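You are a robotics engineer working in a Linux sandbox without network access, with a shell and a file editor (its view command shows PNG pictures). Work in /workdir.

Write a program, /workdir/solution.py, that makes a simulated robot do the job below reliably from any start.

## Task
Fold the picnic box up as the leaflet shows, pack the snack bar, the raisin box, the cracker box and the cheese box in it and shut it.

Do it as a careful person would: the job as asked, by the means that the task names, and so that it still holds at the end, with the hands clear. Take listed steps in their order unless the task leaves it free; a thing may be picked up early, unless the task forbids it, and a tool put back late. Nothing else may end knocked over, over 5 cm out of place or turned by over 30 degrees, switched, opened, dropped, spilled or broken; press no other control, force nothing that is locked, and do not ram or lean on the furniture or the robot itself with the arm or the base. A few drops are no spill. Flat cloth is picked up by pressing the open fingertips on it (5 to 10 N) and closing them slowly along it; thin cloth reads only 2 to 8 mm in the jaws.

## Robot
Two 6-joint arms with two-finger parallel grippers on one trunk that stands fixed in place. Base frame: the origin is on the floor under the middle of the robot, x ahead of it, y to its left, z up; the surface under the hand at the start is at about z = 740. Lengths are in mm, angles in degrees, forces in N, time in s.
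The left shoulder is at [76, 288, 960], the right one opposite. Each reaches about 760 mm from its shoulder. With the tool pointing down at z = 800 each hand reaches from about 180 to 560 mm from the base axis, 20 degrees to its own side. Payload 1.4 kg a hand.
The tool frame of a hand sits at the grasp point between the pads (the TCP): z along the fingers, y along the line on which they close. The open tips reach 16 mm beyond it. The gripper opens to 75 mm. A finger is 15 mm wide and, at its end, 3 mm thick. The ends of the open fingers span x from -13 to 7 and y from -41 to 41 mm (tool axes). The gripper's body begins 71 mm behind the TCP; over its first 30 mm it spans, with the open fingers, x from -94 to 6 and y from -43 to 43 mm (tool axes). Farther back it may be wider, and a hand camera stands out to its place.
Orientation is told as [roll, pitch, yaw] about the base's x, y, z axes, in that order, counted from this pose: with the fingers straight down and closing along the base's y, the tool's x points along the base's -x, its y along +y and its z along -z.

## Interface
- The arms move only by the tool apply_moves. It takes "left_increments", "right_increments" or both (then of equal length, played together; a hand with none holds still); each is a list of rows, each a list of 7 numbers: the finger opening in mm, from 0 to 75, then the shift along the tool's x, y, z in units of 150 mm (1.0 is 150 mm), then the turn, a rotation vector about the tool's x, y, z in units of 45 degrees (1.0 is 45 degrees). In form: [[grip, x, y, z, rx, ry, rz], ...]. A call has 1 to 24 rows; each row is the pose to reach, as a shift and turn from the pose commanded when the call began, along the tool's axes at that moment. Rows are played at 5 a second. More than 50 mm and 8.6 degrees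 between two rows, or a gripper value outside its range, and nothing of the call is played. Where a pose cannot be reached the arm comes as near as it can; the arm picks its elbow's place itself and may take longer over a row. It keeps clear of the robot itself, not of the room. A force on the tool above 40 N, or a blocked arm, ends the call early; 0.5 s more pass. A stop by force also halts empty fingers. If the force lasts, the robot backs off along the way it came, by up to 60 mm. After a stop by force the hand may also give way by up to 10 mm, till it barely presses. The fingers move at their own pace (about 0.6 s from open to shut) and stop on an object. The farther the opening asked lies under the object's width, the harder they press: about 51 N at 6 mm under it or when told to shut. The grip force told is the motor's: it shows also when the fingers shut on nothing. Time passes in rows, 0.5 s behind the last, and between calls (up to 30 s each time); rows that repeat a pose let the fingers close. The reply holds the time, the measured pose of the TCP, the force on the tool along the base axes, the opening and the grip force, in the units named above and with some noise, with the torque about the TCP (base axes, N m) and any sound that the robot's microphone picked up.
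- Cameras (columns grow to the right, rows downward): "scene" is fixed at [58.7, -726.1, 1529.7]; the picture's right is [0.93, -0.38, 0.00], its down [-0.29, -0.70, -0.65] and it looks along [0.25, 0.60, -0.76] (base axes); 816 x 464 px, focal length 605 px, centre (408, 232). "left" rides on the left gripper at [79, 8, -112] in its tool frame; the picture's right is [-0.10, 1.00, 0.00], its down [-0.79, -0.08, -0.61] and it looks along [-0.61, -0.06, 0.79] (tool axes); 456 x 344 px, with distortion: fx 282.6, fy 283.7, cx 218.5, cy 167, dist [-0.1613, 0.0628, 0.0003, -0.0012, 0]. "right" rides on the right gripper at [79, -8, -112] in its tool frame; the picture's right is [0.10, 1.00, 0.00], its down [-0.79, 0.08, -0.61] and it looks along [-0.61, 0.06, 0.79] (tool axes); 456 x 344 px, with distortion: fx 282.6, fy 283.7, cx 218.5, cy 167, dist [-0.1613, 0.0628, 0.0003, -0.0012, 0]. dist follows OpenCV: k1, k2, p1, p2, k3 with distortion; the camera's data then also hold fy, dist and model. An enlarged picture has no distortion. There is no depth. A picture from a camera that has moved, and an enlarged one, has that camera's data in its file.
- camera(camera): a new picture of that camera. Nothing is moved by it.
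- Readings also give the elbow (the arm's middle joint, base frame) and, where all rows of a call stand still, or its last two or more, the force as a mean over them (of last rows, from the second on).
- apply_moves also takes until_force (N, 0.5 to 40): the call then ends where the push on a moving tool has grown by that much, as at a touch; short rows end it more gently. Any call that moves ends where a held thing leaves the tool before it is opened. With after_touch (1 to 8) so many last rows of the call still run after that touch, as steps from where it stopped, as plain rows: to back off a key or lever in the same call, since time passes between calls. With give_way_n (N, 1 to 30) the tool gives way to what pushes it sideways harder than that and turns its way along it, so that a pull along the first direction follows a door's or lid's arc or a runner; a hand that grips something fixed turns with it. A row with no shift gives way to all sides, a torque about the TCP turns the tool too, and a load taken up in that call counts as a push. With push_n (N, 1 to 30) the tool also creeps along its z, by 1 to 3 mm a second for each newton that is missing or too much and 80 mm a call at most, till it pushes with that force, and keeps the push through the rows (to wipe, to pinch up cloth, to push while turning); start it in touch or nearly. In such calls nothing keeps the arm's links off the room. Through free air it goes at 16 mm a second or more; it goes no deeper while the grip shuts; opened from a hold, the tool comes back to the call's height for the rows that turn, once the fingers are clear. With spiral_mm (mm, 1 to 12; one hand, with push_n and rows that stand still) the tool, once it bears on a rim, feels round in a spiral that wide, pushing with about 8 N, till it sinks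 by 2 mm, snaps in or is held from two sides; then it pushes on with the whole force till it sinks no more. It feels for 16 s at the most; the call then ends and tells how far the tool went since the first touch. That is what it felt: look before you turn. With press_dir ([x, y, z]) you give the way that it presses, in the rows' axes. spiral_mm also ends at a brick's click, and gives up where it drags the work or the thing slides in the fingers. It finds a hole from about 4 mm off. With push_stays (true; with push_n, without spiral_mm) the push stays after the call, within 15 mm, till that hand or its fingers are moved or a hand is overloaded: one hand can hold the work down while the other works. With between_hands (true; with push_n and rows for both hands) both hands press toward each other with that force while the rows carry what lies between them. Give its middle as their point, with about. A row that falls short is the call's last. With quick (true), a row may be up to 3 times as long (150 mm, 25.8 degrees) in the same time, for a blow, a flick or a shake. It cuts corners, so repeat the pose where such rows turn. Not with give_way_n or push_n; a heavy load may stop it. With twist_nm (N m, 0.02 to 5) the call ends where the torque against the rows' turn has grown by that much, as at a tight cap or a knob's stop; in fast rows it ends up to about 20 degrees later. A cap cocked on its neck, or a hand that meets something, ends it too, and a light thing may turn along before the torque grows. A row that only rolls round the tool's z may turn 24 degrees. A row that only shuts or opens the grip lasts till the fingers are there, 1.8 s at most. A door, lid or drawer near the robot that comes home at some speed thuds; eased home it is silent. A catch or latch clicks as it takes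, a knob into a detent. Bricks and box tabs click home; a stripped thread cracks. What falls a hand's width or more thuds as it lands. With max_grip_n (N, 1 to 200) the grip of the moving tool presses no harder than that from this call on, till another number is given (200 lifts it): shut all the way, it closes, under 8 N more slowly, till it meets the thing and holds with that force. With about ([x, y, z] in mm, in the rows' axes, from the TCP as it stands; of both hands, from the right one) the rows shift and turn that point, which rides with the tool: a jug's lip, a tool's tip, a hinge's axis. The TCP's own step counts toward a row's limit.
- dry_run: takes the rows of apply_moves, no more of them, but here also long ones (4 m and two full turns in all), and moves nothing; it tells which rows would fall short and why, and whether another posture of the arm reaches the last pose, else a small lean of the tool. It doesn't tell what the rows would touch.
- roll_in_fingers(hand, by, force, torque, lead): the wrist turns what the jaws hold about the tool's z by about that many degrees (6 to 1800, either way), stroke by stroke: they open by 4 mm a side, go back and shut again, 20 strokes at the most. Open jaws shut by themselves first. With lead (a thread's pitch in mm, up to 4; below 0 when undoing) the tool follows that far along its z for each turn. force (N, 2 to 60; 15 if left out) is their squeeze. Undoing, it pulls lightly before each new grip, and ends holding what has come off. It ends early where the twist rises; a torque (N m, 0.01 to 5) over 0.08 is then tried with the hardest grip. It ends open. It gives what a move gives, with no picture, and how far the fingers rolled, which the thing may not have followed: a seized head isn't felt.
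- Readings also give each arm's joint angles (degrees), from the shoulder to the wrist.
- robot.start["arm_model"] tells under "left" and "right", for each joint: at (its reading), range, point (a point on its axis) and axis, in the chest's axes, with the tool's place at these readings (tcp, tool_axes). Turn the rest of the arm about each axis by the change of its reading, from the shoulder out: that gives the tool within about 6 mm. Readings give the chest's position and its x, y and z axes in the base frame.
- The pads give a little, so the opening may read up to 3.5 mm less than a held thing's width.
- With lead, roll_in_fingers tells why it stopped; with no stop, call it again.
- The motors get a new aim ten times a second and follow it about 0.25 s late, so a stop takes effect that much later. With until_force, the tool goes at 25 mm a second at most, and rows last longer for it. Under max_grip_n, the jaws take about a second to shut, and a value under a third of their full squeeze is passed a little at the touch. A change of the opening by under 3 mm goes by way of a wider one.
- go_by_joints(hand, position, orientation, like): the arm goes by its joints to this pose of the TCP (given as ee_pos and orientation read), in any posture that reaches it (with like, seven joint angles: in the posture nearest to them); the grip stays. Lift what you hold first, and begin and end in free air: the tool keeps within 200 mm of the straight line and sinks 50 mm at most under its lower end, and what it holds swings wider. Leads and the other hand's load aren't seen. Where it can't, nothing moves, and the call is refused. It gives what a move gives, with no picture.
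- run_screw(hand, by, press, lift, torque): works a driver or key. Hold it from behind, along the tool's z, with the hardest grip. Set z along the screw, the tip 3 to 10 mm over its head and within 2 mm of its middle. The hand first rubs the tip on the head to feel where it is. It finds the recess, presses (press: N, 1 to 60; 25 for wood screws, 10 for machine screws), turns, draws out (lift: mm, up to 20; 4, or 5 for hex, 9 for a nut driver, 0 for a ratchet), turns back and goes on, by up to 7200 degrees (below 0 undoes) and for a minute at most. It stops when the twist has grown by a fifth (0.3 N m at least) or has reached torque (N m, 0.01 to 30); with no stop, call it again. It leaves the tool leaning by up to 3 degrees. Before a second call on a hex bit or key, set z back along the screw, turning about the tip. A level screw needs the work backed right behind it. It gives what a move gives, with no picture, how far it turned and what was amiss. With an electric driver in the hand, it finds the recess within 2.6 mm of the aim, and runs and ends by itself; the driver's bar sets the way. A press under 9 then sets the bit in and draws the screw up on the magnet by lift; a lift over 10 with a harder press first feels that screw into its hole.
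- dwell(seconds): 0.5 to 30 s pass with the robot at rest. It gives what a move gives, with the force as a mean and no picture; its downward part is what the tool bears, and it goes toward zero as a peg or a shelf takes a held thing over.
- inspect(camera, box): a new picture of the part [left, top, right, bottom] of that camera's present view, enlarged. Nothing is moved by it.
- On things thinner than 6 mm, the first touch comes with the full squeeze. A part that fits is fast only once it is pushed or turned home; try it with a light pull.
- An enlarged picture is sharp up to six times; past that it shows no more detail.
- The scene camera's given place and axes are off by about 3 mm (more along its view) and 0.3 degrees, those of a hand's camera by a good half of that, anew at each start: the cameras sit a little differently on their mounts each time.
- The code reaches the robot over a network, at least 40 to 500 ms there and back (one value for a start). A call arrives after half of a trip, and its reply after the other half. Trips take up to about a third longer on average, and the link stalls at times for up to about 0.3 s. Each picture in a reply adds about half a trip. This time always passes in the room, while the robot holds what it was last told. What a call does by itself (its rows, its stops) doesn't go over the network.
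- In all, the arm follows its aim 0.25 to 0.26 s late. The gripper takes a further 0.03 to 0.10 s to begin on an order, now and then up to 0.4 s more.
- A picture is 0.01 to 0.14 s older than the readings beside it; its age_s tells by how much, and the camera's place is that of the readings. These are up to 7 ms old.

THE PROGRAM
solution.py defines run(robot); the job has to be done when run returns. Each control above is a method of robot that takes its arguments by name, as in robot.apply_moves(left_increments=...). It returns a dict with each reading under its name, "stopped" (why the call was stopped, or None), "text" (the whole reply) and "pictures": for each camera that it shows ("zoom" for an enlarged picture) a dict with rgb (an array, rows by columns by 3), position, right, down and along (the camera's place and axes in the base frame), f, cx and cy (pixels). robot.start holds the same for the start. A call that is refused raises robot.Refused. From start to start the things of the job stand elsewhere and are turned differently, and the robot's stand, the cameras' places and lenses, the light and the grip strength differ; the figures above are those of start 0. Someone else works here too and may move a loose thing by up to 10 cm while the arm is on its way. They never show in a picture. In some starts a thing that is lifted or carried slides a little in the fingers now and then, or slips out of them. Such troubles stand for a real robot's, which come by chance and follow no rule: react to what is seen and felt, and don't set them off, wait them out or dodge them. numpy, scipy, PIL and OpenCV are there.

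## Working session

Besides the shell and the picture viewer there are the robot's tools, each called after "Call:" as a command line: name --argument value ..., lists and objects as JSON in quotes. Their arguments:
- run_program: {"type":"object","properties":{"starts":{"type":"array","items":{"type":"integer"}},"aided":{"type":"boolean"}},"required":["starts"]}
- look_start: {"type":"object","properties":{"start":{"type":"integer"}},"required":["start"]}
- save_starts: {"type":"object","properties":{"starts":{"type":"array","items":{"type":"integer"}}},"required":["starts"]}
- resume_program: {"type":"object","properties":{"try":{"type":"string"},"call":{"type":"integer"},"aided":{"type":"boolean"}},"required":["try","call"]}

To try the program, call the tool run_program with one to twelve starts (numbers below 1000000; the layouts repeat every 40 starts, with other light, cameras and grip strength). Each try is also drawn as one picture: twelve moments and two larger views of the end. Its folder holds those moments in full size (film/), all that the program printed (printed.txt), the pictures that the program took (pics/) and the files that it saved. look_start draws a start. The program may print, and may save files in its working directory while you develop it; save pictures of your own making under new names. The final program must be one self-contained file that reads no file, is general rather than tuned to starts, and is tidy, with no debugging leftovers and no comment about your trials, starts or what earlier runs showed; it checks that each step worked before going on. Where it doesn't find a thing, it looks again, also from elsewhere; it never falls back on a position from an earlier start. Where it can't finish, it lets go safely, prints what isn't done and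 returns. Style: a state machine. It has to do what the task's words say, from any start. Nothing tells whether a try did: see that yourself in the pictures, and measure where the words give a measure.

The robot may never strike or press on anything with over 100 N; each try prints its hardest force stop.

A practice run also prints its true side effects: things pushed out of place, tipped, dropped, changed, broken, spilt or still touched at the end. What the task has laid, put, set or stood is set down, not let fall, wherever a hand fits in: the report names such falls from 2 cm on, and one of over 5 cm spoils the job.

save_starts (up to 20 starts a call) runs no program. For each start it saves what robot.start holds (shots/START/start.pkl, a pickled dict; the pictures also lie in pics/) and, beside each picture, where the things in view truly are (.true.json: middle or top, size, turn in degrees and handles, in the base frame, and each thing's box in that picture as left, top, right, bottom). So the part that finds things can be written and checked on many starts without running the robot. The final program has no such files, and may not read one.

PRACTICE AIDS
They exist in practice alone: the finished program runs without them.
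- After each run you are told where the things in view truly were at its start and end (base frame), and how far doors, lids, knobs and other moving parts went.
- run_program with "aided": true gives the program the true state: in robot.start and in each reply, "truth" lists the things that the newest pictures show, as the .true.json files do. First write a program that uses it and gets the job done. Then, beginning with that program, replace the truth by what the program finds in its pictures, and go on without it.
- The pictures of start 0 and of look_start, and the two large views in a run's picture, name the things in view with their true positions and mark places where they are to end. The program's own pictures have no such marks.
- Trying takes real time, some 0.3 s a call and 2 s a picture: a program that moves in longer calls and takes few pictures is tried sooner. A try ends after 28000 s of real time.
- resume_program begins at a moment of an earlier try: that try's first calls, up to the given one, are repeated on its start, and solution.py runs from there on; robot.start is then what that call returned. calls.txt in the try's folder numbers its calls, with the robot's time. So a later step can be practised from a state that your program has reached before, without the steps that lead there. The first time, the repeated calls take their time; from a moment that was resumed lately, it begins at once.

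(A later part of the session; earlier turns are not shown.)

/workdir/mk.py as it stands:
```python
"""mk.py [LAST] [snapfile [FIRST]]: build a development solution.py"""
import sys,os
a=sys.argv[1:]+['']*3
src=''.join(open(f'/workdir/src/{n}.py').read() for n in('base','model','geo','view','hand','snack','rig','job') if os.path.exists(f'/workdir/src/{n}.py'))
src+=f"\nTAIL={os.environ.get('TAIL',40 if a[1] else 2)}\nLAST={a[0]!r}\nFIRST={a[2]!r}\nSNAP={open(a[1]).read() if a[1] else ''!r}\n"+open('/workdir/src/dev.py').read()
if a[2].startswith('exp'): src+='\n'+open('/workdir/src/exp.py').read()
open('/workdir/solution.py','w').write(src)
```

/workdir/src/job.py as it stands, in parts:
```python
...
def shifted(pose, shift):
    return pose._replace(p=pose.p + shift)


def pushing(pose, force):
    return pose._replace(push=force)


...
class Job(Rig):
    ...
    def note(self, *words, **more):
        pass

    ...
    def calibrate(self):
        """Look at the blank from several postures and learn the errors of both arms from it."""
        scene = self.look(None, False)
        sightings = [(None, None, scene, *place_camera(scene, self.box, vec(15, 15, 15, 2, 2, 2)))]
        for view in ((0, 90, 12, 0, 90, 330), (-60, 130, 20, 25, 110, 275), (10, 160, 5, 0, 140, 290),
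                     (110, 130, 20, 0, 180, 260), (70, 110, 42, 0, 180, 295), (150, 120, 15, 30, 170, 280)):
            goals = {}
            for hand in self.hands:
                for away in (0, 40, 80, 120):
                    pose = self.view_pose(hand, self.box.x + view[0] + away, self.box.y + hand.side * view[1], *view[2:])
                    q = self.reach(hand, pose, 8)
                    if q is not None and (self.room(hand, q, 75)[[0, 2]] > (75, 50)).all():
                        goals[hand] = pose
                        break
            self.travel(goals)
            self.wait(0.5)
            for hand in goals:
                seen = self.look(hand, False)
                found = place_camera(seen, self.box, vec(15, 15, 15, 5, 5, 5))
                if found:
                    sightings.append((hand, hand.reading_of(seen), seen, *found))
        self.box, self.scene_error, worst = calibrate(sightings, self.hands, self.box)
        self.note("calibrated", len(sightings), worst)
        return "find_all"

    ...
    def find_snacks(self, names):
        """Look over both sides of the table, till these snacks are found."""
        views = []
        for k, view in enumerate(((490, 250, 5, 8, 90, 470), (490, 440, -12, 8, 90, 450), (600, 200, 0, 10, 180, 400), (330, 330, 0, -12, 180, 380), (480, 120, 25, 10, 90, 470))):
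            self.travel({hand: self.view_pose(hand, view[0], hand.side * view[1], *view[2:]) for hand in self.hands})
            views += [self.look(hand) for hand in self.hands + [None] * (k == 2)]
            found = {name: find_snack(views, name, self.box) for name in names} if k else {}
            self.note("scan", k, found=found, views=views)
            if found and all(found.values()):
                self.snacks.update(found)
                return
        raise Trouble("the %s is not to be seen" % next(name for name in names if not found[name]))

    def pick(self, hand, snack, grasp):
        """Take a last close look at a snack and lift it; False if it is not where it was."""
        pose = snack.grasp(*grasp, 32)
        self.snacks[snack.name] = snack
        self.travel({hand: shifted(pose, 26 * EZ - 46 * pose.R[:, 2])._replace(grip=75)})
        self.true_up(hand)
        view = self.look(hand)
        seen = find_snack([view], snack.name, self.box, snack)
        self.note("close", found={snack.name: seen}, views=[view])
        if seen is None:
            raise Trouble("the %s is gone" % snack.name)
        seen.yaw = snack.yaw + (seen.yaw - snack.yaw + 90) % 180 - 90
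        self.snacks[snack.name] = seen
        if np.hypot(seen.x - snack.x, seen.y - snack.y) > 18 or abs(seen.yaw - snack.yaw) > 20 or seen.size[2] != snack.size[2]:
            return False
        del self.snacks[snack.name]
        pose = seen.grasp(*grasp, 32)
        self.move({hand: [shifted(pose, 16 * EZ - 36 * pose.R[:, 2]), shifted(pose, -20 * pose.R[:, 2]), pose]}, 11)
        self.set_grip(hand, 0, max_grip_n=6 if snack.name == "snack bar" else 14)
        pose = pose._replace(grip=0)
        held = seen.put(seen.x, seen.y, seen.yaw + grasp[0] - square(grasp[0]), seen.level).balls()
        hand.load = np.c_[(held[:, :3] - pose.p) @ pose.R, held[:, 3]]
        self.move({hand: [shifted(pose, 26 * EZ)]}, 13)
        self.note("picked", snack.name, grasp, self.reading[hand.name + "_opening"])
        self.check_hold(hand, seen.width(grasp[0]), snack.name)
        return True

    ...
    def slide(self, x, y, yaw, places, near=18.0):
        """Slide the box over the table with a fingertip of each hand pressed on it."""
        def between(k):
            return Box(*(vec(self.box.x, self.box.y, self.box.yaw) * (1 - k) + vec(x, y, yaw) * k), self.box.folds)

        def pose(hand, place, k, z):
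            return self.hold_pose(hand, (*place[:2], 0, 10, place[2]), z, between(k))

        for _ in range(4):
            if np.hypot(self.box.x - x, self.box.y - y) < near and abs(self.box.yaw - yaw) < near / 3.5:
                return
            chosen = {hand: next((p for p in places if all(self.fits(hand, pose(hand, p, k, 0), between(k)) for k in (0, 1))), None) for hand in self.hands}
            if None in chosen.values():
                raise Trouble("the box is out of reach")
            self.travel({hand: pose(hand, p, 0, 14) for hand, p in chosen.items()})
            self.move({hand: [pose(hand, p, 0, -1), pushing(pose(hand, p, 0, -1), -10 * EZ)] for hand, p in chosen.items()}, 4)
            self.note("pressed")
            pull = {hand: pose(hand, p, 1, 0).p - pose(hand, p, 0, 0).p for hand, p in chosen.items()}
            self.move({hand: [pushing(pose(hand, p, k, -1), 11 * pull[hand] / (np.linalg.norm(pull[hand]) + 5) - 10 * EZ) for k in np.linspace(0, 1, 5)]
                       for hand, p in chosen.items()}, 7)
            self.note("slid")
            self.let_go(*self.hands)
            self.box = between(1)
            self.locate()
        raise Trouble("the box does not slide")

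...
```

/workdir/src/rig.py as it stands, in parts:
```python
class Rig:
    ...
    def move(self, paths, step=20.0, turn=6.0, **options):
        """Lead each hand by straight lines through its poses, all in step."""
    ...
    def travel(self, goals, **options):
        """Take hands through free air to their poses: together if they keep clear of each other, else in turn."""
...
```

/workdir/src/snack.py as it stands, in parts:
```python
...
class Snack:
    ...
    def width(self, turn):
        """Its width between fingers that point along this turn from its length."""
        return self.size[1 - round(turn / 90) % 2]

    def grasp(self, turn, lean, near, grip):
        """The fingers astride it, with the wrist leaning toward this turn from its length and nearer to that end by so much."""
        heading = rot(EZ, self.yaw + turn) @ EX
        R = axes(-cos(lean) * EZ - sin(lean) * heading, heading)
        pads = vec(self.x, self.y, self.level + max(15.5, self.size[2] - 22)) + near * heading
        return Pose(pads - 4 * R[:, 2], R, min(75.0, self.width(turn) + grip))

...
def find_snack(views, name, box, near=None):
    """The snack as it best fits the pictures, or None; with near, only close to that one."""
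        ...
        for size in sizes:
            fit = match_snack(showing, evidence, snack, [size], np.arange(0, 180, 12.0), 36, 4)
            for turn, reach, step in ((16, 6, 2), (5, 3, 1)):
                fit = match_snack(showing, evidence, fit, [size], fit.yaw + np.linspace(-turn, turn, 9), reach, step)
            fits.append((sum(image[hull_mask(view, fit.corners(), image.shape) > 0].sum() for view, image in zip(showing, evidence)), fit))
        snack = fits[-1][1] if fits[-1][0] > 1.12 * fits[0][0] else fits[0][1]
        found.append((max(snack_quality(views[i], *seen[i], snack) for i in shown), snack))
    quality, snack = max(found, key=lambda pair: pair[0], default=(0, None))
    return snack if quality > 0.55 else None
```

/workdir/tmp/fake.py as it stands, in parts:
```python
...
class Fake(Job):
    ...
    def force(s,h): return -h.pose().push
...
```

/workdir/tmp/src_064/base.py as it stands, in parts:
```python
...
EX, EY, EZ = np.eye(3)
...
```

```bash
cd /workdir; python3 - <<'E'
def sub(f,a,b):
    s=open(f).read(); assert s.count(a)==1,(f,a,s.count(a)); open(f,'w').write(s.replace(a,b))
sub('src/snack.py',"return snack if quality > 0.55 else None","return snack if quality > (0.3 if near else 0.55) else None")
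sub('src/job.py',"for away in (0, 40, 80, 120):","for away in range(0, 241, 40):")
sub('src/job.py','''        views = []
        for k, view in enumerate(((490, 250''','''        views, found = [], dict.fromkeys(names)
        for k, view in enumerate(((490, 250''')
sub('src/job.py','''            found = {name: find_snack(views, name, self.box) for name in names} if k else {}
            self.note("scan", k, found=found, views=views)
            if found and all(found.values()):''','''            if k:
                found = {name: snack or find_snack(views, name, self.box) for name, snack in found.items()}
                self.note("scan", k, found=found, views=views)
            if all(found.values()):''')
sub('src/job.py','''        pose = snack.grasp(*grasp, 32)
        self.snacks[snack.name] = snack
        self.travel({hand: shifted(pose, 26 * EZ - 46 * pose.R[:, 2])._replace(grip=75)})''','''        pose = snack.grasp(*grasp[:2], max(0.0, grasp[2]), 75)
        self.snacks[snack.name] = snack
        self.travel({hand: shifted(pose, 26 * EZ - (26 + 0.45 * snack.width(grasp[0] + 90)) * pose.R[:, 2])})''')
sub('src/job.py','''        for _ in range(4):
            if np.hypot(self.box.x - x, self.box.y - y) < near and abs(self.box.yaw - yaw) < near / 3.5:
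                return
''','''        for slack in (1, 1, 1.3, 1.6, 2):
            if np.hypot(self.box.x - x, self.box.y - y) < near * slack and abs(self.box.yaw - yaw) < near * slack / 3.5:
                return
''')
sub('src/job.py','''            self.move({hand: [pushing(pose(hand, p, k, -1), 11 * pull[hand] / (np.linalg.norm(pull[hand]) + 5) - 10 * EZ) for k in np.linspace(0, 1, 5)]
''','''            push = {hand: 11 * pull[hand] / (np.linalg.norm(pull[hand]) + 5) - np.clip(20 - 0.7 * self.force(hand)[2], 3, 14) * EZ for hand in chosen}
            self.move({hand: [pushing(pose(hand, p, k, -1), push[hand]) for k in np.linspace(0, 1, 5)]
''')
E
SCAN=1 python3 tmp/fake.py "[2,3,13]" find_all square_up 2>&1 | tail -30 | cut -c1-160; python3 mk.py done
```

```text
2 272 -73 16
  find_all       t  13 cpu  3 stand/arm/table/leaf [152 100 221 500] lim [130  75  40   0  60  12] miss 0 
  clear_table    t  15 cpu  1 stand/arm/table/leaf [ 54 417 106  58] lim [126  49  36  12  62  20] miss 0.0 
  clear_table    t  17 cpu  1 stand/arm/table/leaf [205 559  96  56] lim [126  71  75  12  62  21] miss 0.0 
  clear_table    t  15 cpu  1 stand/arm/table/leaf [130 539  75  35] lim [121  58  43  16  79  97] miss 0.0 
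  clear_table    t  15 cpu  1 stand/arm/table/leaf [ 80 492  27  26] lim [112  54  25  47  48  70] miss 0.0 
  clear_table    t   0 cpu  0 stand/arm/table/leaf [999 999 999 999] lim [999 999 999 999 999 999] miss 0 
3 419 -28 17
  find_all       t  13 cpu  3 stand/arm/table/leaf [157 320 221 500] lim [114  75  40   0  60  12] miss 0 
  clear_table    t  15 cpu  1 stand/arm/table/leaf [ 86 489 100  58] lim [126  48  37  13  62  22] miss 0.0 
  clear_table    t  15 cpu  1 stand/arm/table/leaf [206 545  77  99] lim [126  69  75  14  62  22] miss 0.0 
     park cracker box -1.0 [160  47  13] [ 385 -460  -15]
  clear_table    t  19 cpu  5 stand/arm/table/leaf [ 67 512  33  24] lim [90 28 10 16 57 85] miss 2.0 
     park raisin box 4.0 [180  47  10] [320 460 -15]
  clear_table    t  15 cpu  4 stand/arm/table/leaf [ 52 541  34  45] lim [96 28 10 55 44 61] miss 0.9 
  clear_table    t   0 cpu  0 stand/arm/table/leaf [999 999 999 999] lim [999 999 999 999 999 999] miss 0 
13 344 -124 4
  find_all       t  16 cpu  3 stand/arm/table/leaf [151 300 221 500] lim [115  75  40   0  60  12] miss 0 
  clear_table    t  14 cpu  1 stand/arm/table/leaf [ 60 468  56  45] lim [135  61  36  13  64  19] miss 0.0 
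  clear_table    t  16 cpu  1 stand/arm/table/leaf [ 77 436  88   0] lim [133  48  40  13  62  23] miss 0.0 
  clear_table    t  14 cpu  1 stand/arm/table/leaf [104 440  94  39] lim [119  58  48  20  82  71] miss 0.0 
  clear_table    t  15 cpu  1 stand/arm/table/leaf [210 546  90  23] lim [126  67  74  17  65  64] miss 0.0 
  clear_table    t   0 cpu  0 stand/arm/table/leaf [999 999 999 999] lim [999 999 999 999 999 999] miss 0 
```

Call:
run_program --starts '[1,2,3,5,9,13,17,19,21,24]' --aided true

```text
start 1: the program ran to its end; ended at 84 s after 54 calls; force stops 0; side effects: none; picture: runs/066_start1/film.png
truly, at the start (base frame, mm): picnic box middle [413.0, -72.0, 741.0], turned -82.0 degrees; snack bar middle [599.0, 194.0, 750.0], turned 44.0 degrees; picnic box inside top [417.0, -72.0, 743.0], turned -82.0 degrees; raisin box middle [457.0, 222.0, 768.0], turned 170.0 degrees; cracker box middle [688.0, -383.0, 768.0], turned 108.0 degrees; cheese box middle [700.0, -243.0, 765.0], turned 167.0 degrees; picnic box left front ear middle [300.0, 48.0, 741.0], turned to -0.0 degrees (shut 90.0, open 0.0); picnic box left wall top middle [390.0, 101.0, 741.0], turned to 0.0 degrees (shut 90.0, open 0.0); picnic box left outer wall middle [395.0, 66.0, 741.0], turned to 0.0 degrees (shut 90.0, open 0.0); picnic box left inner wall middle [386.0, 135.0, 741.0], turned to 0.0 degrees (shut 90.0, open 0.0); picnic box left back ear middle [491.0, 74.0, 741.0], turned to 0.0 degrees (shut 90.0, open 0.0); picnic box front wall middle [317.0, -85.0, 741.0], turned to 0.0 degrees (shut 90.0, open 0.0); picnic box back wall middle [511.0, -59.0, 741.0], turned to -0.0 degrees (shut 90.0, open 0.0); picnic box left lid wing middle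 [592.0, 73.0, 741.0], turned to 0.0 degrees (shut 90.0, open 0.0); picnic box right front ear middle [335.0, -219.0, 741.0], turned to -0.0 degrees (shut 90.0, open 0.0); picnic box lid middle [606.0, -46.0, 741.0], turned to -0.0 degrees (shut 90.0, open 0.0)
truly, at the end (base frame, mm): picnic box middle [413.0, -72.0, 741.0], turned -82.0 degrees; snack bar middle [388.0, 464.0, 750.0], turned 45.0 degrees; raisin box middle [503.0, 462.0, 768.0], turned -165.0 degrees; cracker box middle [688.0, -383.0, 768.0], turned 108.0 degrees; cheese box middle [700.0, -243.0, 765.0], turned 167.0 degrees; picnic box right lid wing middle [624.0, -166.0, 741.0], turned to 0.0 degrees (shut 90.0, open 0.0); picnic box right inner wall middle [441.0, -280.0, 741.0], turned to 0.0 degrees (shut 90.0, open 0.0); picnic box right wall top middle [437.0, -246.0, 741.0], turned to 0.0 degrees (shut 90.0, open 0.0); picnic box right outer wall middle [432.0, -211.0, 741.0], turned to 0.0 degrees (shut 90.0, open 0.0); picnic box left inner wall middle [386.0, 135.0, 741.0], turned to 0.0 degrees (shut 90.0, open 0.0); picnic box lid middle [606.0, -46.0, 741.0], turned to -0.0 degrees (shut 90.0, open 0.0); picnic box left wall top middle [390.0, 101.0, 741.0], turned to 0.0 degrees (shut 90.0, open 0.0); picnic box tuck flap middle [698.0, -34.0, 741.0], turned to -0.0 degrees (shut 90.0, open 0.0); picnic box back wall middle [511.0, -59.0, 741.0], turned to -0.0 degrees (shut 90.0, open 0.0); picnic box right front ear middle [335.0, -219.0, 741.0], turned to -0.0 degrees (shut 90.0, open 0.0); picnic box left outer wall middle [395.0, 66.0, 741.0], turned to 0.0 degrees (shut 90.0, open 0.0)
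truly, parts that move: picnic box left front ear turns from 90 (shut) to 0 (open) degrees: -0 at the start, -0 to -0 on the way, -0 at the end; picnic box left wall top turns from 90 (shut) to 0 (open) degrees: 0 at the start, 0 to 0 on the way, 0 at the end; picnic box left outer wall turns from 90 (shut) to 0 (open) degrees: 0 at the start, 0 to 0 on the way, 0 at the end; picnic box left inner wall turns from 90 (shut) to 0 (open) degrees: 0 at the start, 0 to 0 on the way, 0 at the end; picnic box left back ear turns from 90 (shut) to 0 (open) degrees: 0 at the start, 0 to 0 on the way, 0 at the end; picnic box front wall turns from 90 (shut) to 0 (open) degrees: 0 at the start, 0 to 0 on the way, 0 at the end; picnic box back wall turns from 90 (shut) to 0 (open) degrees: -0 at the start, -0 to -0 on the way, -0 at the end; picnic box left lid wing turns from 90 (shut) to 0 (open) degrees: 0 at the start, 0 to 0 on the way, 0 at the end
54 trouble tip [216, -347, 77] d [2, 1, 0] a 0 F [-10, 3, 1] H -1 | 413 -72 8 
TROUBLE the cracker box is gone

start 2: the program ran to its end; ended at 721 s after 304 calls; force stops 0; side effects: none; picture: runs/066_start2/film.png
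truly, at the start (base frame, mm): picnic box middle [272.0, -73.0, 741.0], turned -74.0 degrees; snack bar middle [488.0, 252.0, 750.0], turned 180.0 degrees; picnic box inside top [276.0, -72.0, 743.0], turned -74.0 degrees; raisin box middle [289.0, 212.0, 768.0], turned -23.0 degrees; cracker box middle [453.0, -418.0, 768.0], turned 97.0 degrees; cheese box middle [639.0, -221.0, 765.0], turned -39.0 degrees; picnic box left outer wall middle [233.0, 61.0, 741.0], turned to 0.0 degrees (shut 90.0, open 0.0); picnic box left wall top middle [223.0, 95.0, 741.0], turned to 0.0 degrees (shut 90.0, open 0.0); picnic box left back ear middle [327.0, 83.0, 741.0], turned to 0.0 degrees (shut 90.0, open 0.0); picnic box left inner wall middle [214.0, 128.0, 741.0], turned to 0.0 degrees (shut 90.0, open 0.0); picnic box back wall middle [366.0, -46.0, 741.0], turned to -0.0 degrees (shut 90.0, open 0.0); picnic box front wall middle [178.0, -100.0, 741.0], turned to 0.0 degrees (shut 90.0, open 0.0); picnic box right outer wall middle [311.0, -208.0, 741.0], turned to 0.0 degrees (shut 90.0, open 0.0); picnic box left lid wing middle [426.0, 97.0, 741.0], turned to 0.0 degrees (shut 90.0, open 0.0); picnic box right wall top middle [320.0, -241.0, 741.0], turned to 0.0 degrees (shut 90.0, open 0.0); picnic box right front ear middle [216.0, -230.0, 741.0], turned to -0.0 degrees (shut 90.0, open 0.0)
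truly, at the end (base frame, mm): picnic box right wall top middle [428.0, -116.0, 804.0], turned to 92.4 degrees (shut 90.0, open 0.0); picnic box left wall top middle [401.0, 93.0, 804.0], turned to 91.9 degrees (shut 90.0, open 0.0); picnic box right front ear middle [390.0, -121.0, 774.0], turned to 89.6 degrees (shut 90.0, open 0.0); picnic box right outer wall middle [429.0, -119.0, 773.0], turned to 89.6 degrees (shut 90.0, open 0.0); picnic box right lid wing middle [427.0, -107.0, 779.0], turned to 92.3 degrees (shut 90.0, open 0.0); picnic box right inner wall middle [428.0, -112.0, 773.0], turned to 86.9 degrees (shut 90.0, open 0.0); picnic box left outer wall middle [401.0, 96.0, 773.0], turned to 89.6 degrees (shut 90.0, open 0.0); picnic box left front ear middle [363.0, 88.0, 774.0], turned to 89.6 degrees (shut 90.0, open 0.0); picnic box left lid wing middle [402.0, 85.0, 779.0], turned to 89.9 degrees (shut 90.0, open 0.0); picnic box left inner wall middle [402.0, 89.0, 773.0], turned to 87.5 degrees (shut 90.0, open 0.0); picnic box lid middle [415.0, -11.0, 802.0], turned to 90.9 degrees (shut 90.0, open 0.0); picnic box front wall middle [347.0, -20.0, 773.0], turned to 86.5 degrees (shut 90.0, open 0.0); picnic box tuck flap middle [351.0, -20.0, 772.0], turned to 88.7 degrees (shut 90.0, open 0.0); picnic box back wall middle [480.0, -3.0, 773.0], turned to 91.2 degrees (shut 90.0, open 0.0); leaflet middle [801.0, -94.0, 873.0], turned -86.0 degrees
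truly, parts that move: picnic box left outer wall turns from 90 (shut) to 0 (open) degrees: 0 at the start, -0.4 to 90.4 on the way, 89.6 at the end; picnic box left wall top turns from 90 (shut) to 0 (open) degrees: 0 at the start, 0 to 97.9 on the way, 91.9 at the end; picnic box left back ear turns from 90 (shut) to 0 (open) degrees: 0 at the start, -39.1 to 143.8 on the way, 89.6 at the end; picnic box left inner wall turns from 90 (shut) to 0 (open) degrees: 0 at the start, 0 to 110.2 on the way, 87.5 at the end; picnic box back wall turns from 90 (shut) to 0 (open) degrees: -0 at the start, -0 to 151.3 on the way, 91.2 at the end; picnic box front wall turns from 90 (shut) to 0 (open) degrees: 0 at the start, 0 to 126.7 on the way, 86.5 at the end; picnic box right outer wall turns from 90 (shut) to 0 (open) degrees: 0 at the start, -0.1 to 90.4 on the way, 89.6 at the end; picnic box left lid wing turns from 90 (shut) to 0 (open) degrees: 0 at the start, 0 to 89.9 on the way, 89.9 at the end
304 end tip [-58, -165, 139] d [2, -2, 1] a 1 F [2, 1, 0] H 0 | 415 -12 7 RT92 LT92 RFE90 RO90 RW92 RI87 LO90 LFE90 LW90 LI88 LBE90
== done 304 t 719.5

start 3: the program ran to its end; ended at 83 s after 53 calls; force stops 0; side effects: none; picture: runs/066_start3/film.png
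truly, at the start (base frame, mm): picnic box middle [419.0, -28.0, 741.0], turned -73.0 degrees; snack bar middle [501.0, 261.0, 750.0], turned 12.0 degrees; picnic box inside top [423.0, -27.0, 743.0], turned -73.0 degrees; raisin box middle [751.0, 246.0, 768.0], turned -17.0 degrees; cracker box middle [728.0, -106.0, 768.0], turned 53.0 degrees; cheese box middle [333.0, -249.0, 765.0], turned -10.0 degrees; picnic box right front ear middle [367.0, -185.0, 741.0], turned to -0.0 degrees (shut 90.0, open 0.0); picnic box front wall middle [326.0, -57.0, 741.0], turned to 0.0 degrees (shut 90.0, open 0.0); picnic box right outer wall middle [461.0, -162.0, 741.0], turned to 0.0 degrees (shut 90.0, open 0.0); picnic box right wall top middle [471.0, -195.0, 741.0], turned to 0.0 degrees (shut 90.0, open 0.0); picnic box right inner wall middle [481.0, -228.0, 741.0], turned to 0.0 degrees (shut 90.0, open 0.0); picnic box left front ear middle [287.0, 72.0, 741.0], turned to -0.0 degrees (shut 90.0, open 0.0); picnic box right back ear middle [551.0, -128.0, 741.0], turned to 0.0 degrees (shut 90.0, open 0.0); picnic box back wall middle [513.0, 1.0, 741.0], turned to -0.0 degrees (shut 90.0, open 0.0); picnic box left outer wall middle [378.0, 106.0, 741.0], turned to 0.0 degrees (shut 90.0, open 0.0); picnic box left inner wall middle [358.0, 172.0, 741.0], turned to 0.0 degrees (shut 90.0, open 0.0)
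truly, at the end (base frame, mm): picnic box middle [419.0, -28.0, 741.0], turned -73.0 degrees; snack bar middle [511.0, 458.0, 750.0], turned 15.0 degrees; picnic box inside top [423.0, -27.0, 743.0], turned -73.0 degrees; raisin box middle [751.0, 246.0, 768.0], turned -17.0 degrees; cracker box middle [728.0, -106.0, 768.0], turned 53.0 degrees; cheese box middle [503.0, -463.0, 765.0], turned -16.0 degrees; picnic box right lid wing middle [642.0, -85.0, 741.0], turned to 0.0 degrees (shut 90.0, open 0.0); picnic box right back ear middle [551.0, -128.0, 741.0], turned to 0.0 degrees (shut 90.0, open 0.0); picnic box lid middle [605.0, 29.0, 741.0], turned to -0.0 degrees (shut 90.0, open 0.0); picnic box tuck flap middle [694.0, 57.0, 741.0], turned to -0.0 degrees (shut 90.0, open 0.0); picnic box back wall middle [513.0, 1.0, 741.0], turned to -0.0 degrees (shut 90.0, open 0.0); picnic box right wall top middle [471.0, -195.0, 741.0], turned to 0.0 degrees (shut 90.0, open 0.0); picnic box right inner wall middle [481.0, -228.0, 741.0], turned to 0.0 degrees (shut 90.0, open 0.0); picnic box right outer wall middle [461.0, -162.0, 741.0], turned to 0.0 degrees (shut 90.0, open 0.0); leaflet middle [922.0, -15.0, 873.0], turned -86.0 degrees; picnic box left lid wing middle [571.0, 145.0, 741.0], turned to 0.0 degrees (shut 90.0, open 0.0)
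truly, parts that move: picnic box right front ear turns from 90 (shut) to 0 (open) degrees: -0 at the start, -0 to -0 on the way, -0 at the end; picnic box front wall turns from 90 (shut) to 0 (open) degrees: 0 at the start, 0 to 0 on the way, 0 at the end; picnic box right outer wall turns from 90 (shut) to 0 (open) degrees: 0 at the start, 0 to 0 on the way, 0 at the end; picnic box right wall top turns from 90 (shut) to 0 (open) degrees: 0 at the start, 0 to 0 on the way, 0 at the end; picnic box right inner wall turns from 90 (shut) to 0 (open) degrees: 0 at the start, 0 to 0 on the way, 0 at the end; picnic box left front ear turns from 90 (shut) to 0 (open) degrees: -0 at the start, -0 to -0 on the way, -0 at the end; picnic box right back ear turns from 90 (shut) to 0 (open) degrees: 0 at the start, 0 to 0 on the way, 0 at the end; picnic box back wall turns from 90 (shut) to 0 (open) degrees: -0 at the start, -0 to -0 on the way, -0 at the end
53 trouble tip [232, -179, 86] d [0, -1, 0] a 0 F [-6, 0, 2] H -1 | 419 -28 17 
TROUBLE the cracker box is gone

start 5: the program ran to its end; ended at 655 s after 312 calls; force stops 0; side effects: none; picture: runs/066_start5/film.png
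truly, at the start (base frame, mm): picnic box middle [338.0, -83.0, 741.0], turned -63.0 degrees; snack bar middle [324.0, 325.0, 750.0], turned -10.0 degrees; picnic box inside top [341.0, -81.0, 743.0], turned -63.0 degrees; raisin box middle [404.0, 186.0, 768.0], turned 83.0 degrees; cracker box middle [325.0, -341.0, 768.0], turned -151.0 degrees; cheese box middle [317.0, -470.0, 765.0], turned -150.0 degrees; picnic box left outer wall middle [273.0, 42.0, 741.0], turned to 0.0 degrees (shut 90.0, open 0.0); picnic box left wall top middle [257.0, 73.0, 741.0], turned to 0.0 degrees (shut 90.0, open 0.0); picnic box left inner wall middle [241.0, 103.0, 741.0], turned to 0.0 degrees (shut 90.0, open 0.0); picnic box left front ear middle [190.0, -8.0, 741.0], turned to -0.0 degrees (shut 90.0, open 0.0); picnic box left back ear middle [361.0, 82.0, 741.0], turned to 0.0 degrees (shut 90.0, open 0.0); picnic box front wall middle [251.0, -128.0, 741.0], turned to 0.0 degrees (shut 90.0, open 0.0); picnic box right front ear middle [314.0, -247.0, 741.0], turned to -0.0 degrees (shut 90.0, open 0.0); picnic box back wall middle [425.0, -37.0, 741.0], turned to -0.0 degrees (shut 90.0, open 0.0); picnic box right outer wall middle [402.0, -207.0, 741.0], turned to 0.0 degrees (shut 90.0, open 0.0); picnic box left lid wing middle [456.0, 115.0, 741.0], turned to 0.0 degrees (shut 90.0, open 0.0)
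truly, at the end (base frame, mm): picnic box left wall top middle [401.0, 107.0, 805.0], turned to 89.4 degrees (shut 90.0, open 0.0); picnic box right wall top middle [414.0, -103.0, 805.0], turned to 85.0 degrees (shut 90.0, open 0.0); picnic box right front ear middle [375.0, -105.0, 774.0], turned to 89.6 degrees (shut 90.0, open 0.0); picnic box left front ear middle [362.0, 105.0, 774.0], turned to 89.6 degrees (shut 90.0, open 0.0); picnic box left outer wall middle [401.0, 111.0, 773.0], turned to 89.6 degrees (shut 90.0, open 0.0); picnic box left lid wing middle [401.0, 98.0, 779.0], turned to 92.0 degrees (shut 90.0, open 0.0); picnic box right outer wall middle [414.0, -106.0, 773.0], turned to 89.6 degrees (shut 90.0, open 0.0); picnic box left inner wall middle [401.0, 104.0, 774.0], turned to 89.9 degrees (shut 90.0, open 0.0); picnic box right lid wing middle [413.0, -94.0, 779.0], turned to 90.7 degrees (shut 90.0, open 0.0); picnic box right inner wall middle [414.0, -99.0, 774.0], turned to 94.4 degrees (shut 90.0, open 0.0); picnic box lid middle [408.0, 2.0, 802.0], turned to 90.9 degrees (shut 90.0, open 0.0); picnic box front wall middle [339.0, -2.0, 773.0], turned to 86.0 degrees (shut 90.0, open 0.0); picnic box tuck flap middle [344.0, -2.0, 772.0], turned to 88.7 degrees (shut 90.0, open 0.0); picnic box back wall middle [473.0, 7.0, 773.0], turned to 91.2 degrees (shut 90.0, open 0.0); leaflet middle [793.0, -52.0, 873.0], turned -99.0 degrees
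truly, parts that move: picnic box left outer wall turns from 90 (shut) to 0 (open) degrees: 0 at the start, -0.3 to 90.4 on the way, 89.6 at the end; picnic box left wall top turns from 90 (shut) to 0 (open) degrees: 0 at the start, 0 to 97.6 on the way, 89.4 at the end; picnic box left inner wall turns from 90 (shut) to 0 (open) degrees: 0 at the start, 0 to 110.9 on the way, 89.9 at the end; picnic box left front ear turns from 90 (shut) to 0 (open) degrees: -0 at the start, -0 to 152.6 on the way, 89.6 at the end; picnic box left back ear turns from 90 (shut) to 0 (open) degrees: 0 at the start, -39.1 to 146 on the way, 89.6 at the end; picnic box front wall turns from 90 (shut) to 0 (open) degrees: 0 at the start, 0 to 126.1 on the way, 86 at the end; picnic box right front ear turns from 90 (shut) to 0 (open) degrees: -0 at the start, -22.8 to 153.3 on the way, 89.6 at the end; picnic box back wall turns from 90 (shut) to 0 (open) degrees: -0 at the start, -0 to 151.5 on the way, 91.2 at the end
312 end tip [-48, -178, 135] d [3, 2, -3] a 0 F [2, 2, 0] H 1 | 407 2 4 LT89 RT85 RFE90 LFE90 LO90 LW92 RO90 LI90 RW91 RI94
== done 312 t 654.3

start 9: the program ran to its end; ended at 408 s after 210 calls; force stops 1, the hardest at 46 N; side effects: picnic front is still touched; picnic left side is still touched; picnic left inner is still touched; picture: runs/066_start9/film.png
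truly, at the start (base frame, mm): picnic box middle [432.0, 76.0, 741.0], turned -59.0 degrees; snack bar middle [391.0, 463.0, 750.0], turned 96.0 degrees; picnic box inside top [436.0, 78.0, 743.0], turned -59.0 degrees; raisin box middle [485.0, 342.0, 768.0], turned 97.0 degrees; cracker box middle [403.0, -179.0, 768.0], turned 88.0 degrees; cheese box middle [549.0, -210.0, 765.0], turned 8.0 degrees; picnic box left front ear middle [280.0, 143.0, 741.0], turned to -0.0 degrees (shut 90.0, open 0.0); picnic box front wall middle [348.0, 26.0, 741.0], turned to 0.0 degrees (shut 90.0, open 0.0); picnic box left outer wall middle [361.0, 196.0, 741.0], turned to 0.0 degrees (shut 90.0, open 0.0); picnic box left wall top middle [343.0, 226.0, 741.0], turned to 0.0 degrees (shut 90.0, open 0.0); picnic box left inner wall middle [326.0, 256.0, 741.0], turned to 0.0 degrees (shut 90.0, open 0.0); picnic box right front ear middle [418.0, -89.0, 741.0], turned to -0.0 degrees (shut 90.0, open 0.0); picnic box left back ear middle [447.0, 241.0, 741.0], turned to 0.0 degrees (shut 90.0, open 0.0); picnic box right outer wall middle [504.0, -44.0, 741.0], turned to 0.0 degrees (shut 90.0, open 0.0); picnic box back wall middle [517.0, 126.0, 741.0], turned to -0.0 degrees (shut 90.0, open 0.0); picnic box right wall top middle [522.0, -74.0, 741.0], turned to 0.0 degrees (shut 90.0, open 0.0)
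truly, at the end (base frame, mm): picnic box middle [413.0, -1.0, 743.0], turned -86.0 degrees; snack bar middle [501.0, 463.0, 750.0], turned 15.0 degrees; raisin box middle [321.0, 461.0, 768.0], turned -15.0 degrees; cracker box middle [503.0, -455.0, 768.0], turned -15.0 degrees; cheese box middle [386.0, -456.0, 765.0], turned -15.0 degrees; picnic box left inner wall middle [407.0, 79.0, 796.0], turned to 105.3 degrees (shut 90.0, open 0.0); picnic box left wall top middle [405.0, 107.0, 809.0], turned to 16.6 degrees (shut 90.0, open 0.0); picnic box left front ear middle [369.0, 102.0, 773.0], turned to 89.6 degrees (shut 90.0, open 0.0); picnic box left outer wall middle [405.0, 107.0, 774.0], turned to 89.6 degrees (shut 90.0, open 0.0); picnic box front wall middle [345.0, -5.0, 773.0], turned to 89.3 degrees (shut 90.0, open 0.0); picnic box left back ear middle [451.0, 107.0, 781.0], turned to 89.4 degrees (shut 90.0, open 0.0); picnic box right inner wall middle [418.0, -102.0, 775.0], turned to 93.1 degrees (shut 90.0, open 0.0); picnic box right wall top middle [418.0, -106.0, 806.0], turned to 86.3 degrees (shut 90.0, open 0.0); picnic box right outer wall middle [419.0, -109.0, 775.0], turned to 89.5 degrees (shut 90.0, open 0.0); picnic box back wall middle [487.0, 4.0, 775.0], turned to 74.4 degrees (shut 90.0, open 0.0); picnic box left lid wing middle [504.0, 126.0, 870.0], turned to 0.0 degrees (shut 90.0, open 0.0)
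truly, parts that move: picnic box left front ear turns from 90 (shut) to 0 (open) degrees: -0 at the start, -0 to 152.5 on the way, 89.6 at the end; picnic box front wall turns from 90 (shut) to 0 (open) degrees: 0 at the start, 0 to 126.7 on the way, 89.3 at the end; picnic box left outer wall turns from 90 (shut) to 0 (open) degrees: 0 at the start, -0.4 to 90.6 on the way, 89.6 at the end; picnic box left wall top turns from 90 (shut) to 0 (open) degrees: 0 at the start, 0 to 17.2 on the way, 16.6 at the end; picnic box left inner wall turns from 90 (shut) to 0 (open) degrees: 0 at the start, 0 to 105.3 on the way, 105.3 at the end; picnic box right front ear turns from 90 (shut) to 0 (open) degrees: -0 at the start, -22.7 to 151 on the way, 89.6 at the end; picnic box left back ear turns from 90 (shut) to 0 (open) degrees: 0 at the start, -39 to 146.1 on the way, 89.4 at the end; picnic box right outer wall turns from 90 (shut) to 0 (open) degrees: 0 at the start, -0.1 to 90.3 on the way, 89.5 at the end
210 trouble tip [-22, 86, 45] d [0, 0, 0] a 0 F [-3, 4, 22] H 4 | 413 -1 4 tilt 1 LI105 LT17 LFE90 LO90 RFE90 fr89 LBE89 RI93 RT86 RO90
TROUBLE a move was cut short: stopped in row 7 (left hand): the force on the tool passed its limit at 46 N (the readings are from after the stop); the commanded pose is now the measured one

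start 13: the program ran to its end; ended at 608 s after 294 calls; force stops 0; side effects: none; picture: runs/066_start13/film.png
truly, at the start (base frame, mm): picnic box middle [344.0, -124.0, 741.0], turned -86.0 degrees; snack bar middle [286.0, 209.0, 750.0], turned 153.0 degrees; picnic box inside top [348.0, -124.0, 743.0], turned -86.0 degrees; raisin box middle [391.0, 167.0, 768.0], turned 163.0 degrees; cracker box middle [241.0, -365.0, 768.0], turned 62.0 degrees; cheese box middle [530.0, -332.0, 765.0], turned 125.0 degrees; picnic box left inner wall middle [330.0, 85.0, 741.0], turned to 0.0 degrees (shut 90.0, open 0.0); picnic box left wall top middle [333.0, 50.0, 741.0], turned to 0.0 degrees (shut 90.0, open 0.0); picnic box left outer wall middle [335.0, 16.0, 741.0], turned to 0.0 degrees (shut 90.0, open 0.0); picnic box right front ear middle [257.0, -265.0, 741.0], turned to -0.0 degrees (shut 90.0, open 0.0); picnic box left front ear middle [239.0, 4.0, 741.0], turned to -0.0 degrees (shut 90.0, open 0.0); picnic box right outer wall middle [354.0, -264.0, 741.0], turned to 0.0 degrees (shut 90.0, open 0.0); picnic box right wall top middle [356.0, -299.0, 741.0], turned to 0.0 degrees (shut 90.0, open 0.0); picnic box left back ear middle [432.0, 17.0, 741.0], turned to 0.0 degrees (shut 90.0, open 0.0); picnic box right inner wall middle [358.0, -333.0, 741.0], turned to 0.0 degrees (shut 90.0, open 0.0); picnic box front wall middle [247.0, -131.0, 741.0], turned to 0.0 degrees (shut 90.0, open 0.0)
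truly, at the end (base frame, mm): picnic box middle [413.0, 3.0, 741.0], turned -86.0 degrees; snack bar middle [387.0, -2.0, 753.0], turned 95.0 degrees; picnic box inside top [417.0, 3.0, 743.0], turned -86.0 degrees; raisin box middle [449.0, 58.0, 771.0], turned -176.0 degrees; cracker box middle [443.0, 1.0, 771.0], turned 4.0 degrees; cheese box middle [444.0, -51.0, 768.0], turned -176.0 degrees; picnic box tuck flap middle [474.0, 8.0, 952.0], turned to 52.8 degrees (shut 90.0, open 0.0); picnic box right lid wing middle [473.0, -89.0, 873.0], turned to 91.4 degrees (shut 90.0, open 0.0); picnic box lid middle [489.0, 9.0, 869.0], turned to -1.2 degrees (shut 90.0, open 0.0); picnic box left lid wing middle [459.0, 104.0, 873.0], turned to 90.1 degrees (shut 90.0, open 0.0); picnic box right wall top middle [421.0, -102.0, 804.0], turned to 91.0 degrees (shut 90.0, open 0.0); picnic box back wall middle [482.0, 8.0, 773.0], turned to 86.3 degrees (shut 90.0, open 0.0); picnic box right outer wall middle [422.0, -105.0, 773.0], turned to 89.5 degrees (shut 90.0, open 0.0); picnic box left wall top middle [405.0, 108.0, 805.0], turned to 86.6 degrees (shut 90.0, open 0.0); picnic box front wall middle [345.0, -2.0, 773.0], turned to 86.9 degrees (shut 90.0, open 0.0); picnic box left inner wall middle [406.0, 104.0, 774.0], turned to 92.7 degrees (shut 90.0, open 0.0)
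truly, parts that move: picnic box left inner wall turns from 90 (shut) to 0 (open) degrees: 0 at the start, 0 to 111.5 on the way, 92.7 at the end; picnic box left wall top turns from 90 (shut) to 0 (open) degrees: 0 at the start, 0 to 98.1 on the way, 86.6 at the end; picnic box left outer wall turns from 90 (shut) to 0 (open) degrees: 0 at the start, -0.3 to 90.4 on the way, 89.5 at the end; picnic box right front ear turns from 90 (shut) to 0 (open) degrees: -0 at the start, -22.3 to 152.9 on the way, 89.6 at the end; picnic box left front ear turns from 90 (shut) to 0 (open) degrees: -0 at the start, -0 to 151.6 on the way, 89.6 at the end; picnic box right outer wall turns from 90 (shut) to 0 (open) degrees: 0 at the start, -0.1 to 90.4 on the way, 89.5 at the end; picnic box right wall top turns from 90 (shut) to 0 (open) degrees: 0 at the start, 0 to 95.4 on the way, 91 at the end; picnic box left back ear turns from 90 (shut) to 0 (open) degrees: 0 at the start, -38.6 to 144.5 on the way, 89.6 at the end
294 trouble tip [112, -42, 270] d [0, 0, 0] a 0 F [-2, -1, 0] H 0 | 413 3 4 tu53 RW91 LW90 RT91 ba86 RBE90 RI88 RO90 LT87
TROUBLE a move was cut short: out of reach

start 17: the program ran to its end; ended at 410 s after 189 calls; force stops 0; side effects: picnic front is still touched; picture: runs/066_start17/film.png
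truly, at the start (base frame, mm): picnic box middle [337.0, -74.0, 741.0], turned -115.0 degrees; snack bar middle [432.0, 254.0, 750.0], turned 62.0 degrees; picnic box inside top [341.0, -75.0, 743.0], turned -115.0 degrees; raisin box middle [571.0, 125.0, 768.0], turned 44.0 degrees; cracker box middle [531.0, -368.0, 768.0], turned 110.0 degrees; cheese box middle [363.0, -401.0, 765.0], turned 133.0 degrees; picnic box right outer wall middle [278.0, -201.0, 741.0], turned to 0.0 degrees (shut 90.0, open 0.0); picnic box right wall top middle [264.0, -232.0, 741.0], turned to 0.0 degrees (shut 90.0, open 0.0); picnic box right front ear middle [193.0, -155.0, 741.0], turned to -0.0 degrees (shut 90.0, open 0.0); picnic box right inner wall middle [249.0, -263.0, 741.0], turned to 0.0 degrees (shut 90.0, open 0.0); picnic box right back ear middle [368.0, -237.0, 741.0], turned to 0.0 degrees (shut 90.0, open 0.0); picnic box front wall middle [248.0, -33.0, 741.0], turned to 0.0 degrees (shut 90.0, open 0.0); picnic box back wall middle [426.0, -115.0, 741.0], turned to -0.0 degrees (shut 90.0, open 0.0); picnic box right lid wing middle [464.0, -265.0, 741.0], turned to 0.0 degrees (shut 90.0, open 0.0); picnic box lid middle [514.0, -155.0, 741.0], turned to -0.0 degrees (shut 90.0, open 0.0); picnic box left outer wall middle [396.0, 54.0, 741.0], turned to 0.0 degrees (shut 90.0, open 0.0)
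truly, at the end (base frame, mm): picnic box middle [406.0, -7.0, 742.0], turned -94.0 degrees; picnic box inside top [410.0, -8.0, 743.0], turned -94.0 degrees; cracker box middle [387.0, -462.0, 768.0], turned 165.0 degrees; cheese box middle [502.0, -461.0, 765.0], turned 165.0 degrees; picnic box left front ear middle [375.0, 101.0, 773.0], turned to 87.7 degrees (shut 90.0, open 0.0); picnic box right inner wall middle [399.0, -126.0, 809.0], turned to 67.8 degrees (shut 90.0, open 0.0); picnic box front wall middle [338.0, -3.0, 773.0], turned to 87.0 degrees (shut 90.0, open 0.0); picnic box right front ear middle [361.0, -111.0, 773.0], turned to 86.7 degrees (shut 90.0, open 0.0); picnic box right wall top middle [397.0, -155.0, 794.0], turned to 39.4 degrees (shut 90.0, open 0.0); picnic box right outer wall middle [398.0, -135.0, 766.0], turned to 51.5 degrees (shut 90.0, open 0.0); picnic box right back ear middle [438.0, -118.0, 774.0], turned to 84.1 degrees (shut 90.0, open 0.0); picnic box right lid wing middle [474.0, -132.0, 871.0], turned to 0.0 degrees (shut 90.0, open 0.0); picnic box left outer wall middle [415.0, 132.0, 742.0], turned to 0.3 degrees (shut 90.0, open 0.0); picnic box left back ear middle [452.0, 99.0, 774.0], turned to 81.3 degrees (shut 90.0, open 0.0); picnic box left wall top middle [417.0, 167.0, 742.0], turned to 1.1 degrees (shut 90.0, open 0.0); picnic box lid middle [481.0, -12.0, 869.0], turned to -0.1 degrees (shut 90.0, open 0.0)
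truly, parts that move: picnic box right outer wall turns from 90 (shut) to 0 (open) degrees: 0 at the start, -0.3 to 90.3 on the way, 51.5 at the end; picnic box right wall top turns from 90 (shut) to 0 (open) degrees: 0 at the start, 0 to 72.9 on the way, 39.4 at the end; picnic box right front ear turns from 90 (shut) to 0 (open) degrees: -0 at the start, -0 to 151.5 on the way, 86.7 at the end; picnic box right inner wall turns from 90 (shut) to 0 (open) degrees: 0 at the start, 0 to 114.2 on the way, 67.8 at the end; picnic box right back ear turns from 90 (shut) to 0 (open) degrees: 0 at the start, -38.3 to 141 on the way, 84.1 at the end; picnic box front wall turns from 90 (shut) to 0 (open) degrees: 0 at the start, 0 to 126.6 on the way, 87 at the end; picnic box back wall turns from 90 (shut) to 0 (open) degrees: -0 at the start, -0 to 150.9 on the way, 79.5 at the end; picnic box right lid wing turns from 90 (shut) to 0 (open) degrees: 0 at the start, 0 to 0 on the way, 0 at the end
189 trouble tip [-19, -97, 96] d [-2, 1, -1] a 0 F [4, 2, -1] H 12 | 406 -7 -4 LFE88 RI68 fr87 RFE87 RT39 RO52 RBE84 LBE81
TROUBLE the tabs do not click

start 19: the program ran to its end; ended at 643 s after 314 calls; force stops 0; side effects: none; picture: runs/066_start19/film.png
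truly, at the start (base frame, mm): picnic box middle [330.0, 83.0, 741.0], turned -106.0 degrees; snack bar middle [499.0, 468.0, 750.0], turned 54.0 degrees; picnic box inside top [334.0, 82.0, 743.0], turned -106.0 degrees; raisin box middle [481.0, 379.0, 768.0], turned 10.0 degrees; cracker box middle [356.0, -305.0, 768.0], turned 102.0 degrees; cheese box middle [565.0, -156.0, 765.0], turned -35.0 degrees; picnic box right wall top middle [281.0, -85.0, 741.0], turned to 0.0 degrees (shut 90.0, open 0.0); picnic box left outer wall middle [368.0, 218.0, 741.0], turned to 0.0 degrees (shut 90.0, open 0.0); picnic box right outer wall middle [291.0, -51.0, 741.0], turned to 0.0 degrees (shut 90.0, open 0.0); picnic box right inner wall middle [272.0, -118.0, 741.0], turned to 0.0 degrees (shut 90.0, open 0.0); picnic box left wall top middle [378.0, 251.0, 741.0], turned to 0.0 degrees (shut 90.0, open 0.0); picnic box left front ear middle [274.0, 240.0, 741.0], turned to -0.0 degrees (shut 90.0, open 0.0); picnic box right back ear middle [385.0, -73.0, 741.0], turned to 0.0 degrees (shut 90.0, open 0.0); picnic box left inner wall middle [387.0, 284.0, 741.0], turned to 0.0 degrees (shut 90.0, open 0.0); picnic box left back ear middle [460.0, 186.0, 741.0], turned to 0.0 degrees (shut 90.0, open 0.0); picnic box right front ear middle [200.0, -20.0, 741.0], turned to -0.0 degrees (shut 90.0, open 0.0)
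truly, at the end (base frame, mm): picnic box left wall top middle [409.0, 110.0, 804.0], turned to 93.0 degrees (shut 90.0, open 0.0); picnic box right wall top middle [400.0, -100.0, 805.0], turned to 87.4 degrees (shut 90.0, open 0.0); picnic box left front ear middle [370.0, 112.0, 774.0], turned to 89.5 degrees (shut 90.0, open 0.0); picnic box right front ear middle [361.0, -98.0, 774.0], turned to 89.5 degrees (shut 90.0, open 0.0); picnic box left outer wall middle [409.0, 113.0, 773.0], turned to 89.6 degrees (shut 90.0, open 0.0); picnic box right outer wall middle [400.0, -103.0, 773.0], turned to 89.6 degrees (shut 90.0, open 0.0); picnic box left lid wing middle [408.0, 101.0, 779.0], turned to 92.3 degrees (shut 90.0, open 0.0); picnic box left inner wall middle [409.0, 106.0, 773.0], turned to 86.4 degrees (shut 90.0, open 0.0); picnic box right lid wing middle [400.0, -92.0, 779.0], turned to 89.8 degrees (shut 90.0, open 0.0); picnic box right inner wall middle [400.0, -96.0, 774.0], turned to 92.0 degrees (shut 90.0, open 0.0); picnic box lid middle [405.0, 5.0, 802.0], turned to 90.9 degrees (shut 90.0, open 0.0); picnic box front wall middle [336.0, 8.0, 773.0], turned to 85.2 degrees (shut 90.0, open 0.0); picnic box tuck flap middle [341.0, 8.0, 772.0], turned to 88.6 degrees (shut 90.0, open 0.0); picnic box back wall middle [470.0, 2.0, 773.0], turned to 91.2 degrees (shut 90.0, open 0.0); leaflet middle [774.0, 163.0, 873.0], turned -82.0 degrees
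truly, parts that move: picnic box right wall top turns from 90 (shut) to 0 (open) degrees: 0 at the start, 0 to 88.6 on the way, 87.4 at the end; picnic box left outer wall turns from 90 (shut) to 0 (open) degrees: 0 at the start, -3.1 to 90.4 on the way, 89.6 at the end; picnic box right outer wall turns from 90 (shut) to 0 (open) degrees: 0 at the start, -0.4 to 90.4 on the way, 89.6 at the end; picnic box right inner wall turns from 90 (shut) to 0 (open) degrees: 0 at the start, 0 to 111.1 on the way, 92 at the end; picnic box left wall top turns from 90 (shut) to 0 (open) degrees: 0 at the start, 0 to 97.8 on the way, 93 at the end; picnic box left front ear turns from 90 (shut) to 0 (open) degrees: -0 at the start, -23 to 154.9 on the way, 89.5 at the end; picnic box right back ear turns from 90 (shut) to 0 (open) degrees: 0 at the start, -38.5 to 142.5 on the way, 89.6 at the end; picnic box left inner wall turns from 90 (shut) to 0 (open) degrees: 0 at the start, -0.2 to 106.8 on the way, 86.4 at the end
314 end tip [-34, -182, 138] d [-1, 0, 0] a 0 F [0, 0, 0] H 1 | 405 5 -2 LT93 RT87 LFE90 RFE90 LO90 LW92 RO90 LI86 RW90 RI92 RBE90 LBE90
== done 314 t 642.2

start 21: the program ran to its end; ended at 216 s after 121 calls; force stops 1, the hardest at 40 N; side effects: picnic is still touched; picture: runs/066_start21/film.png
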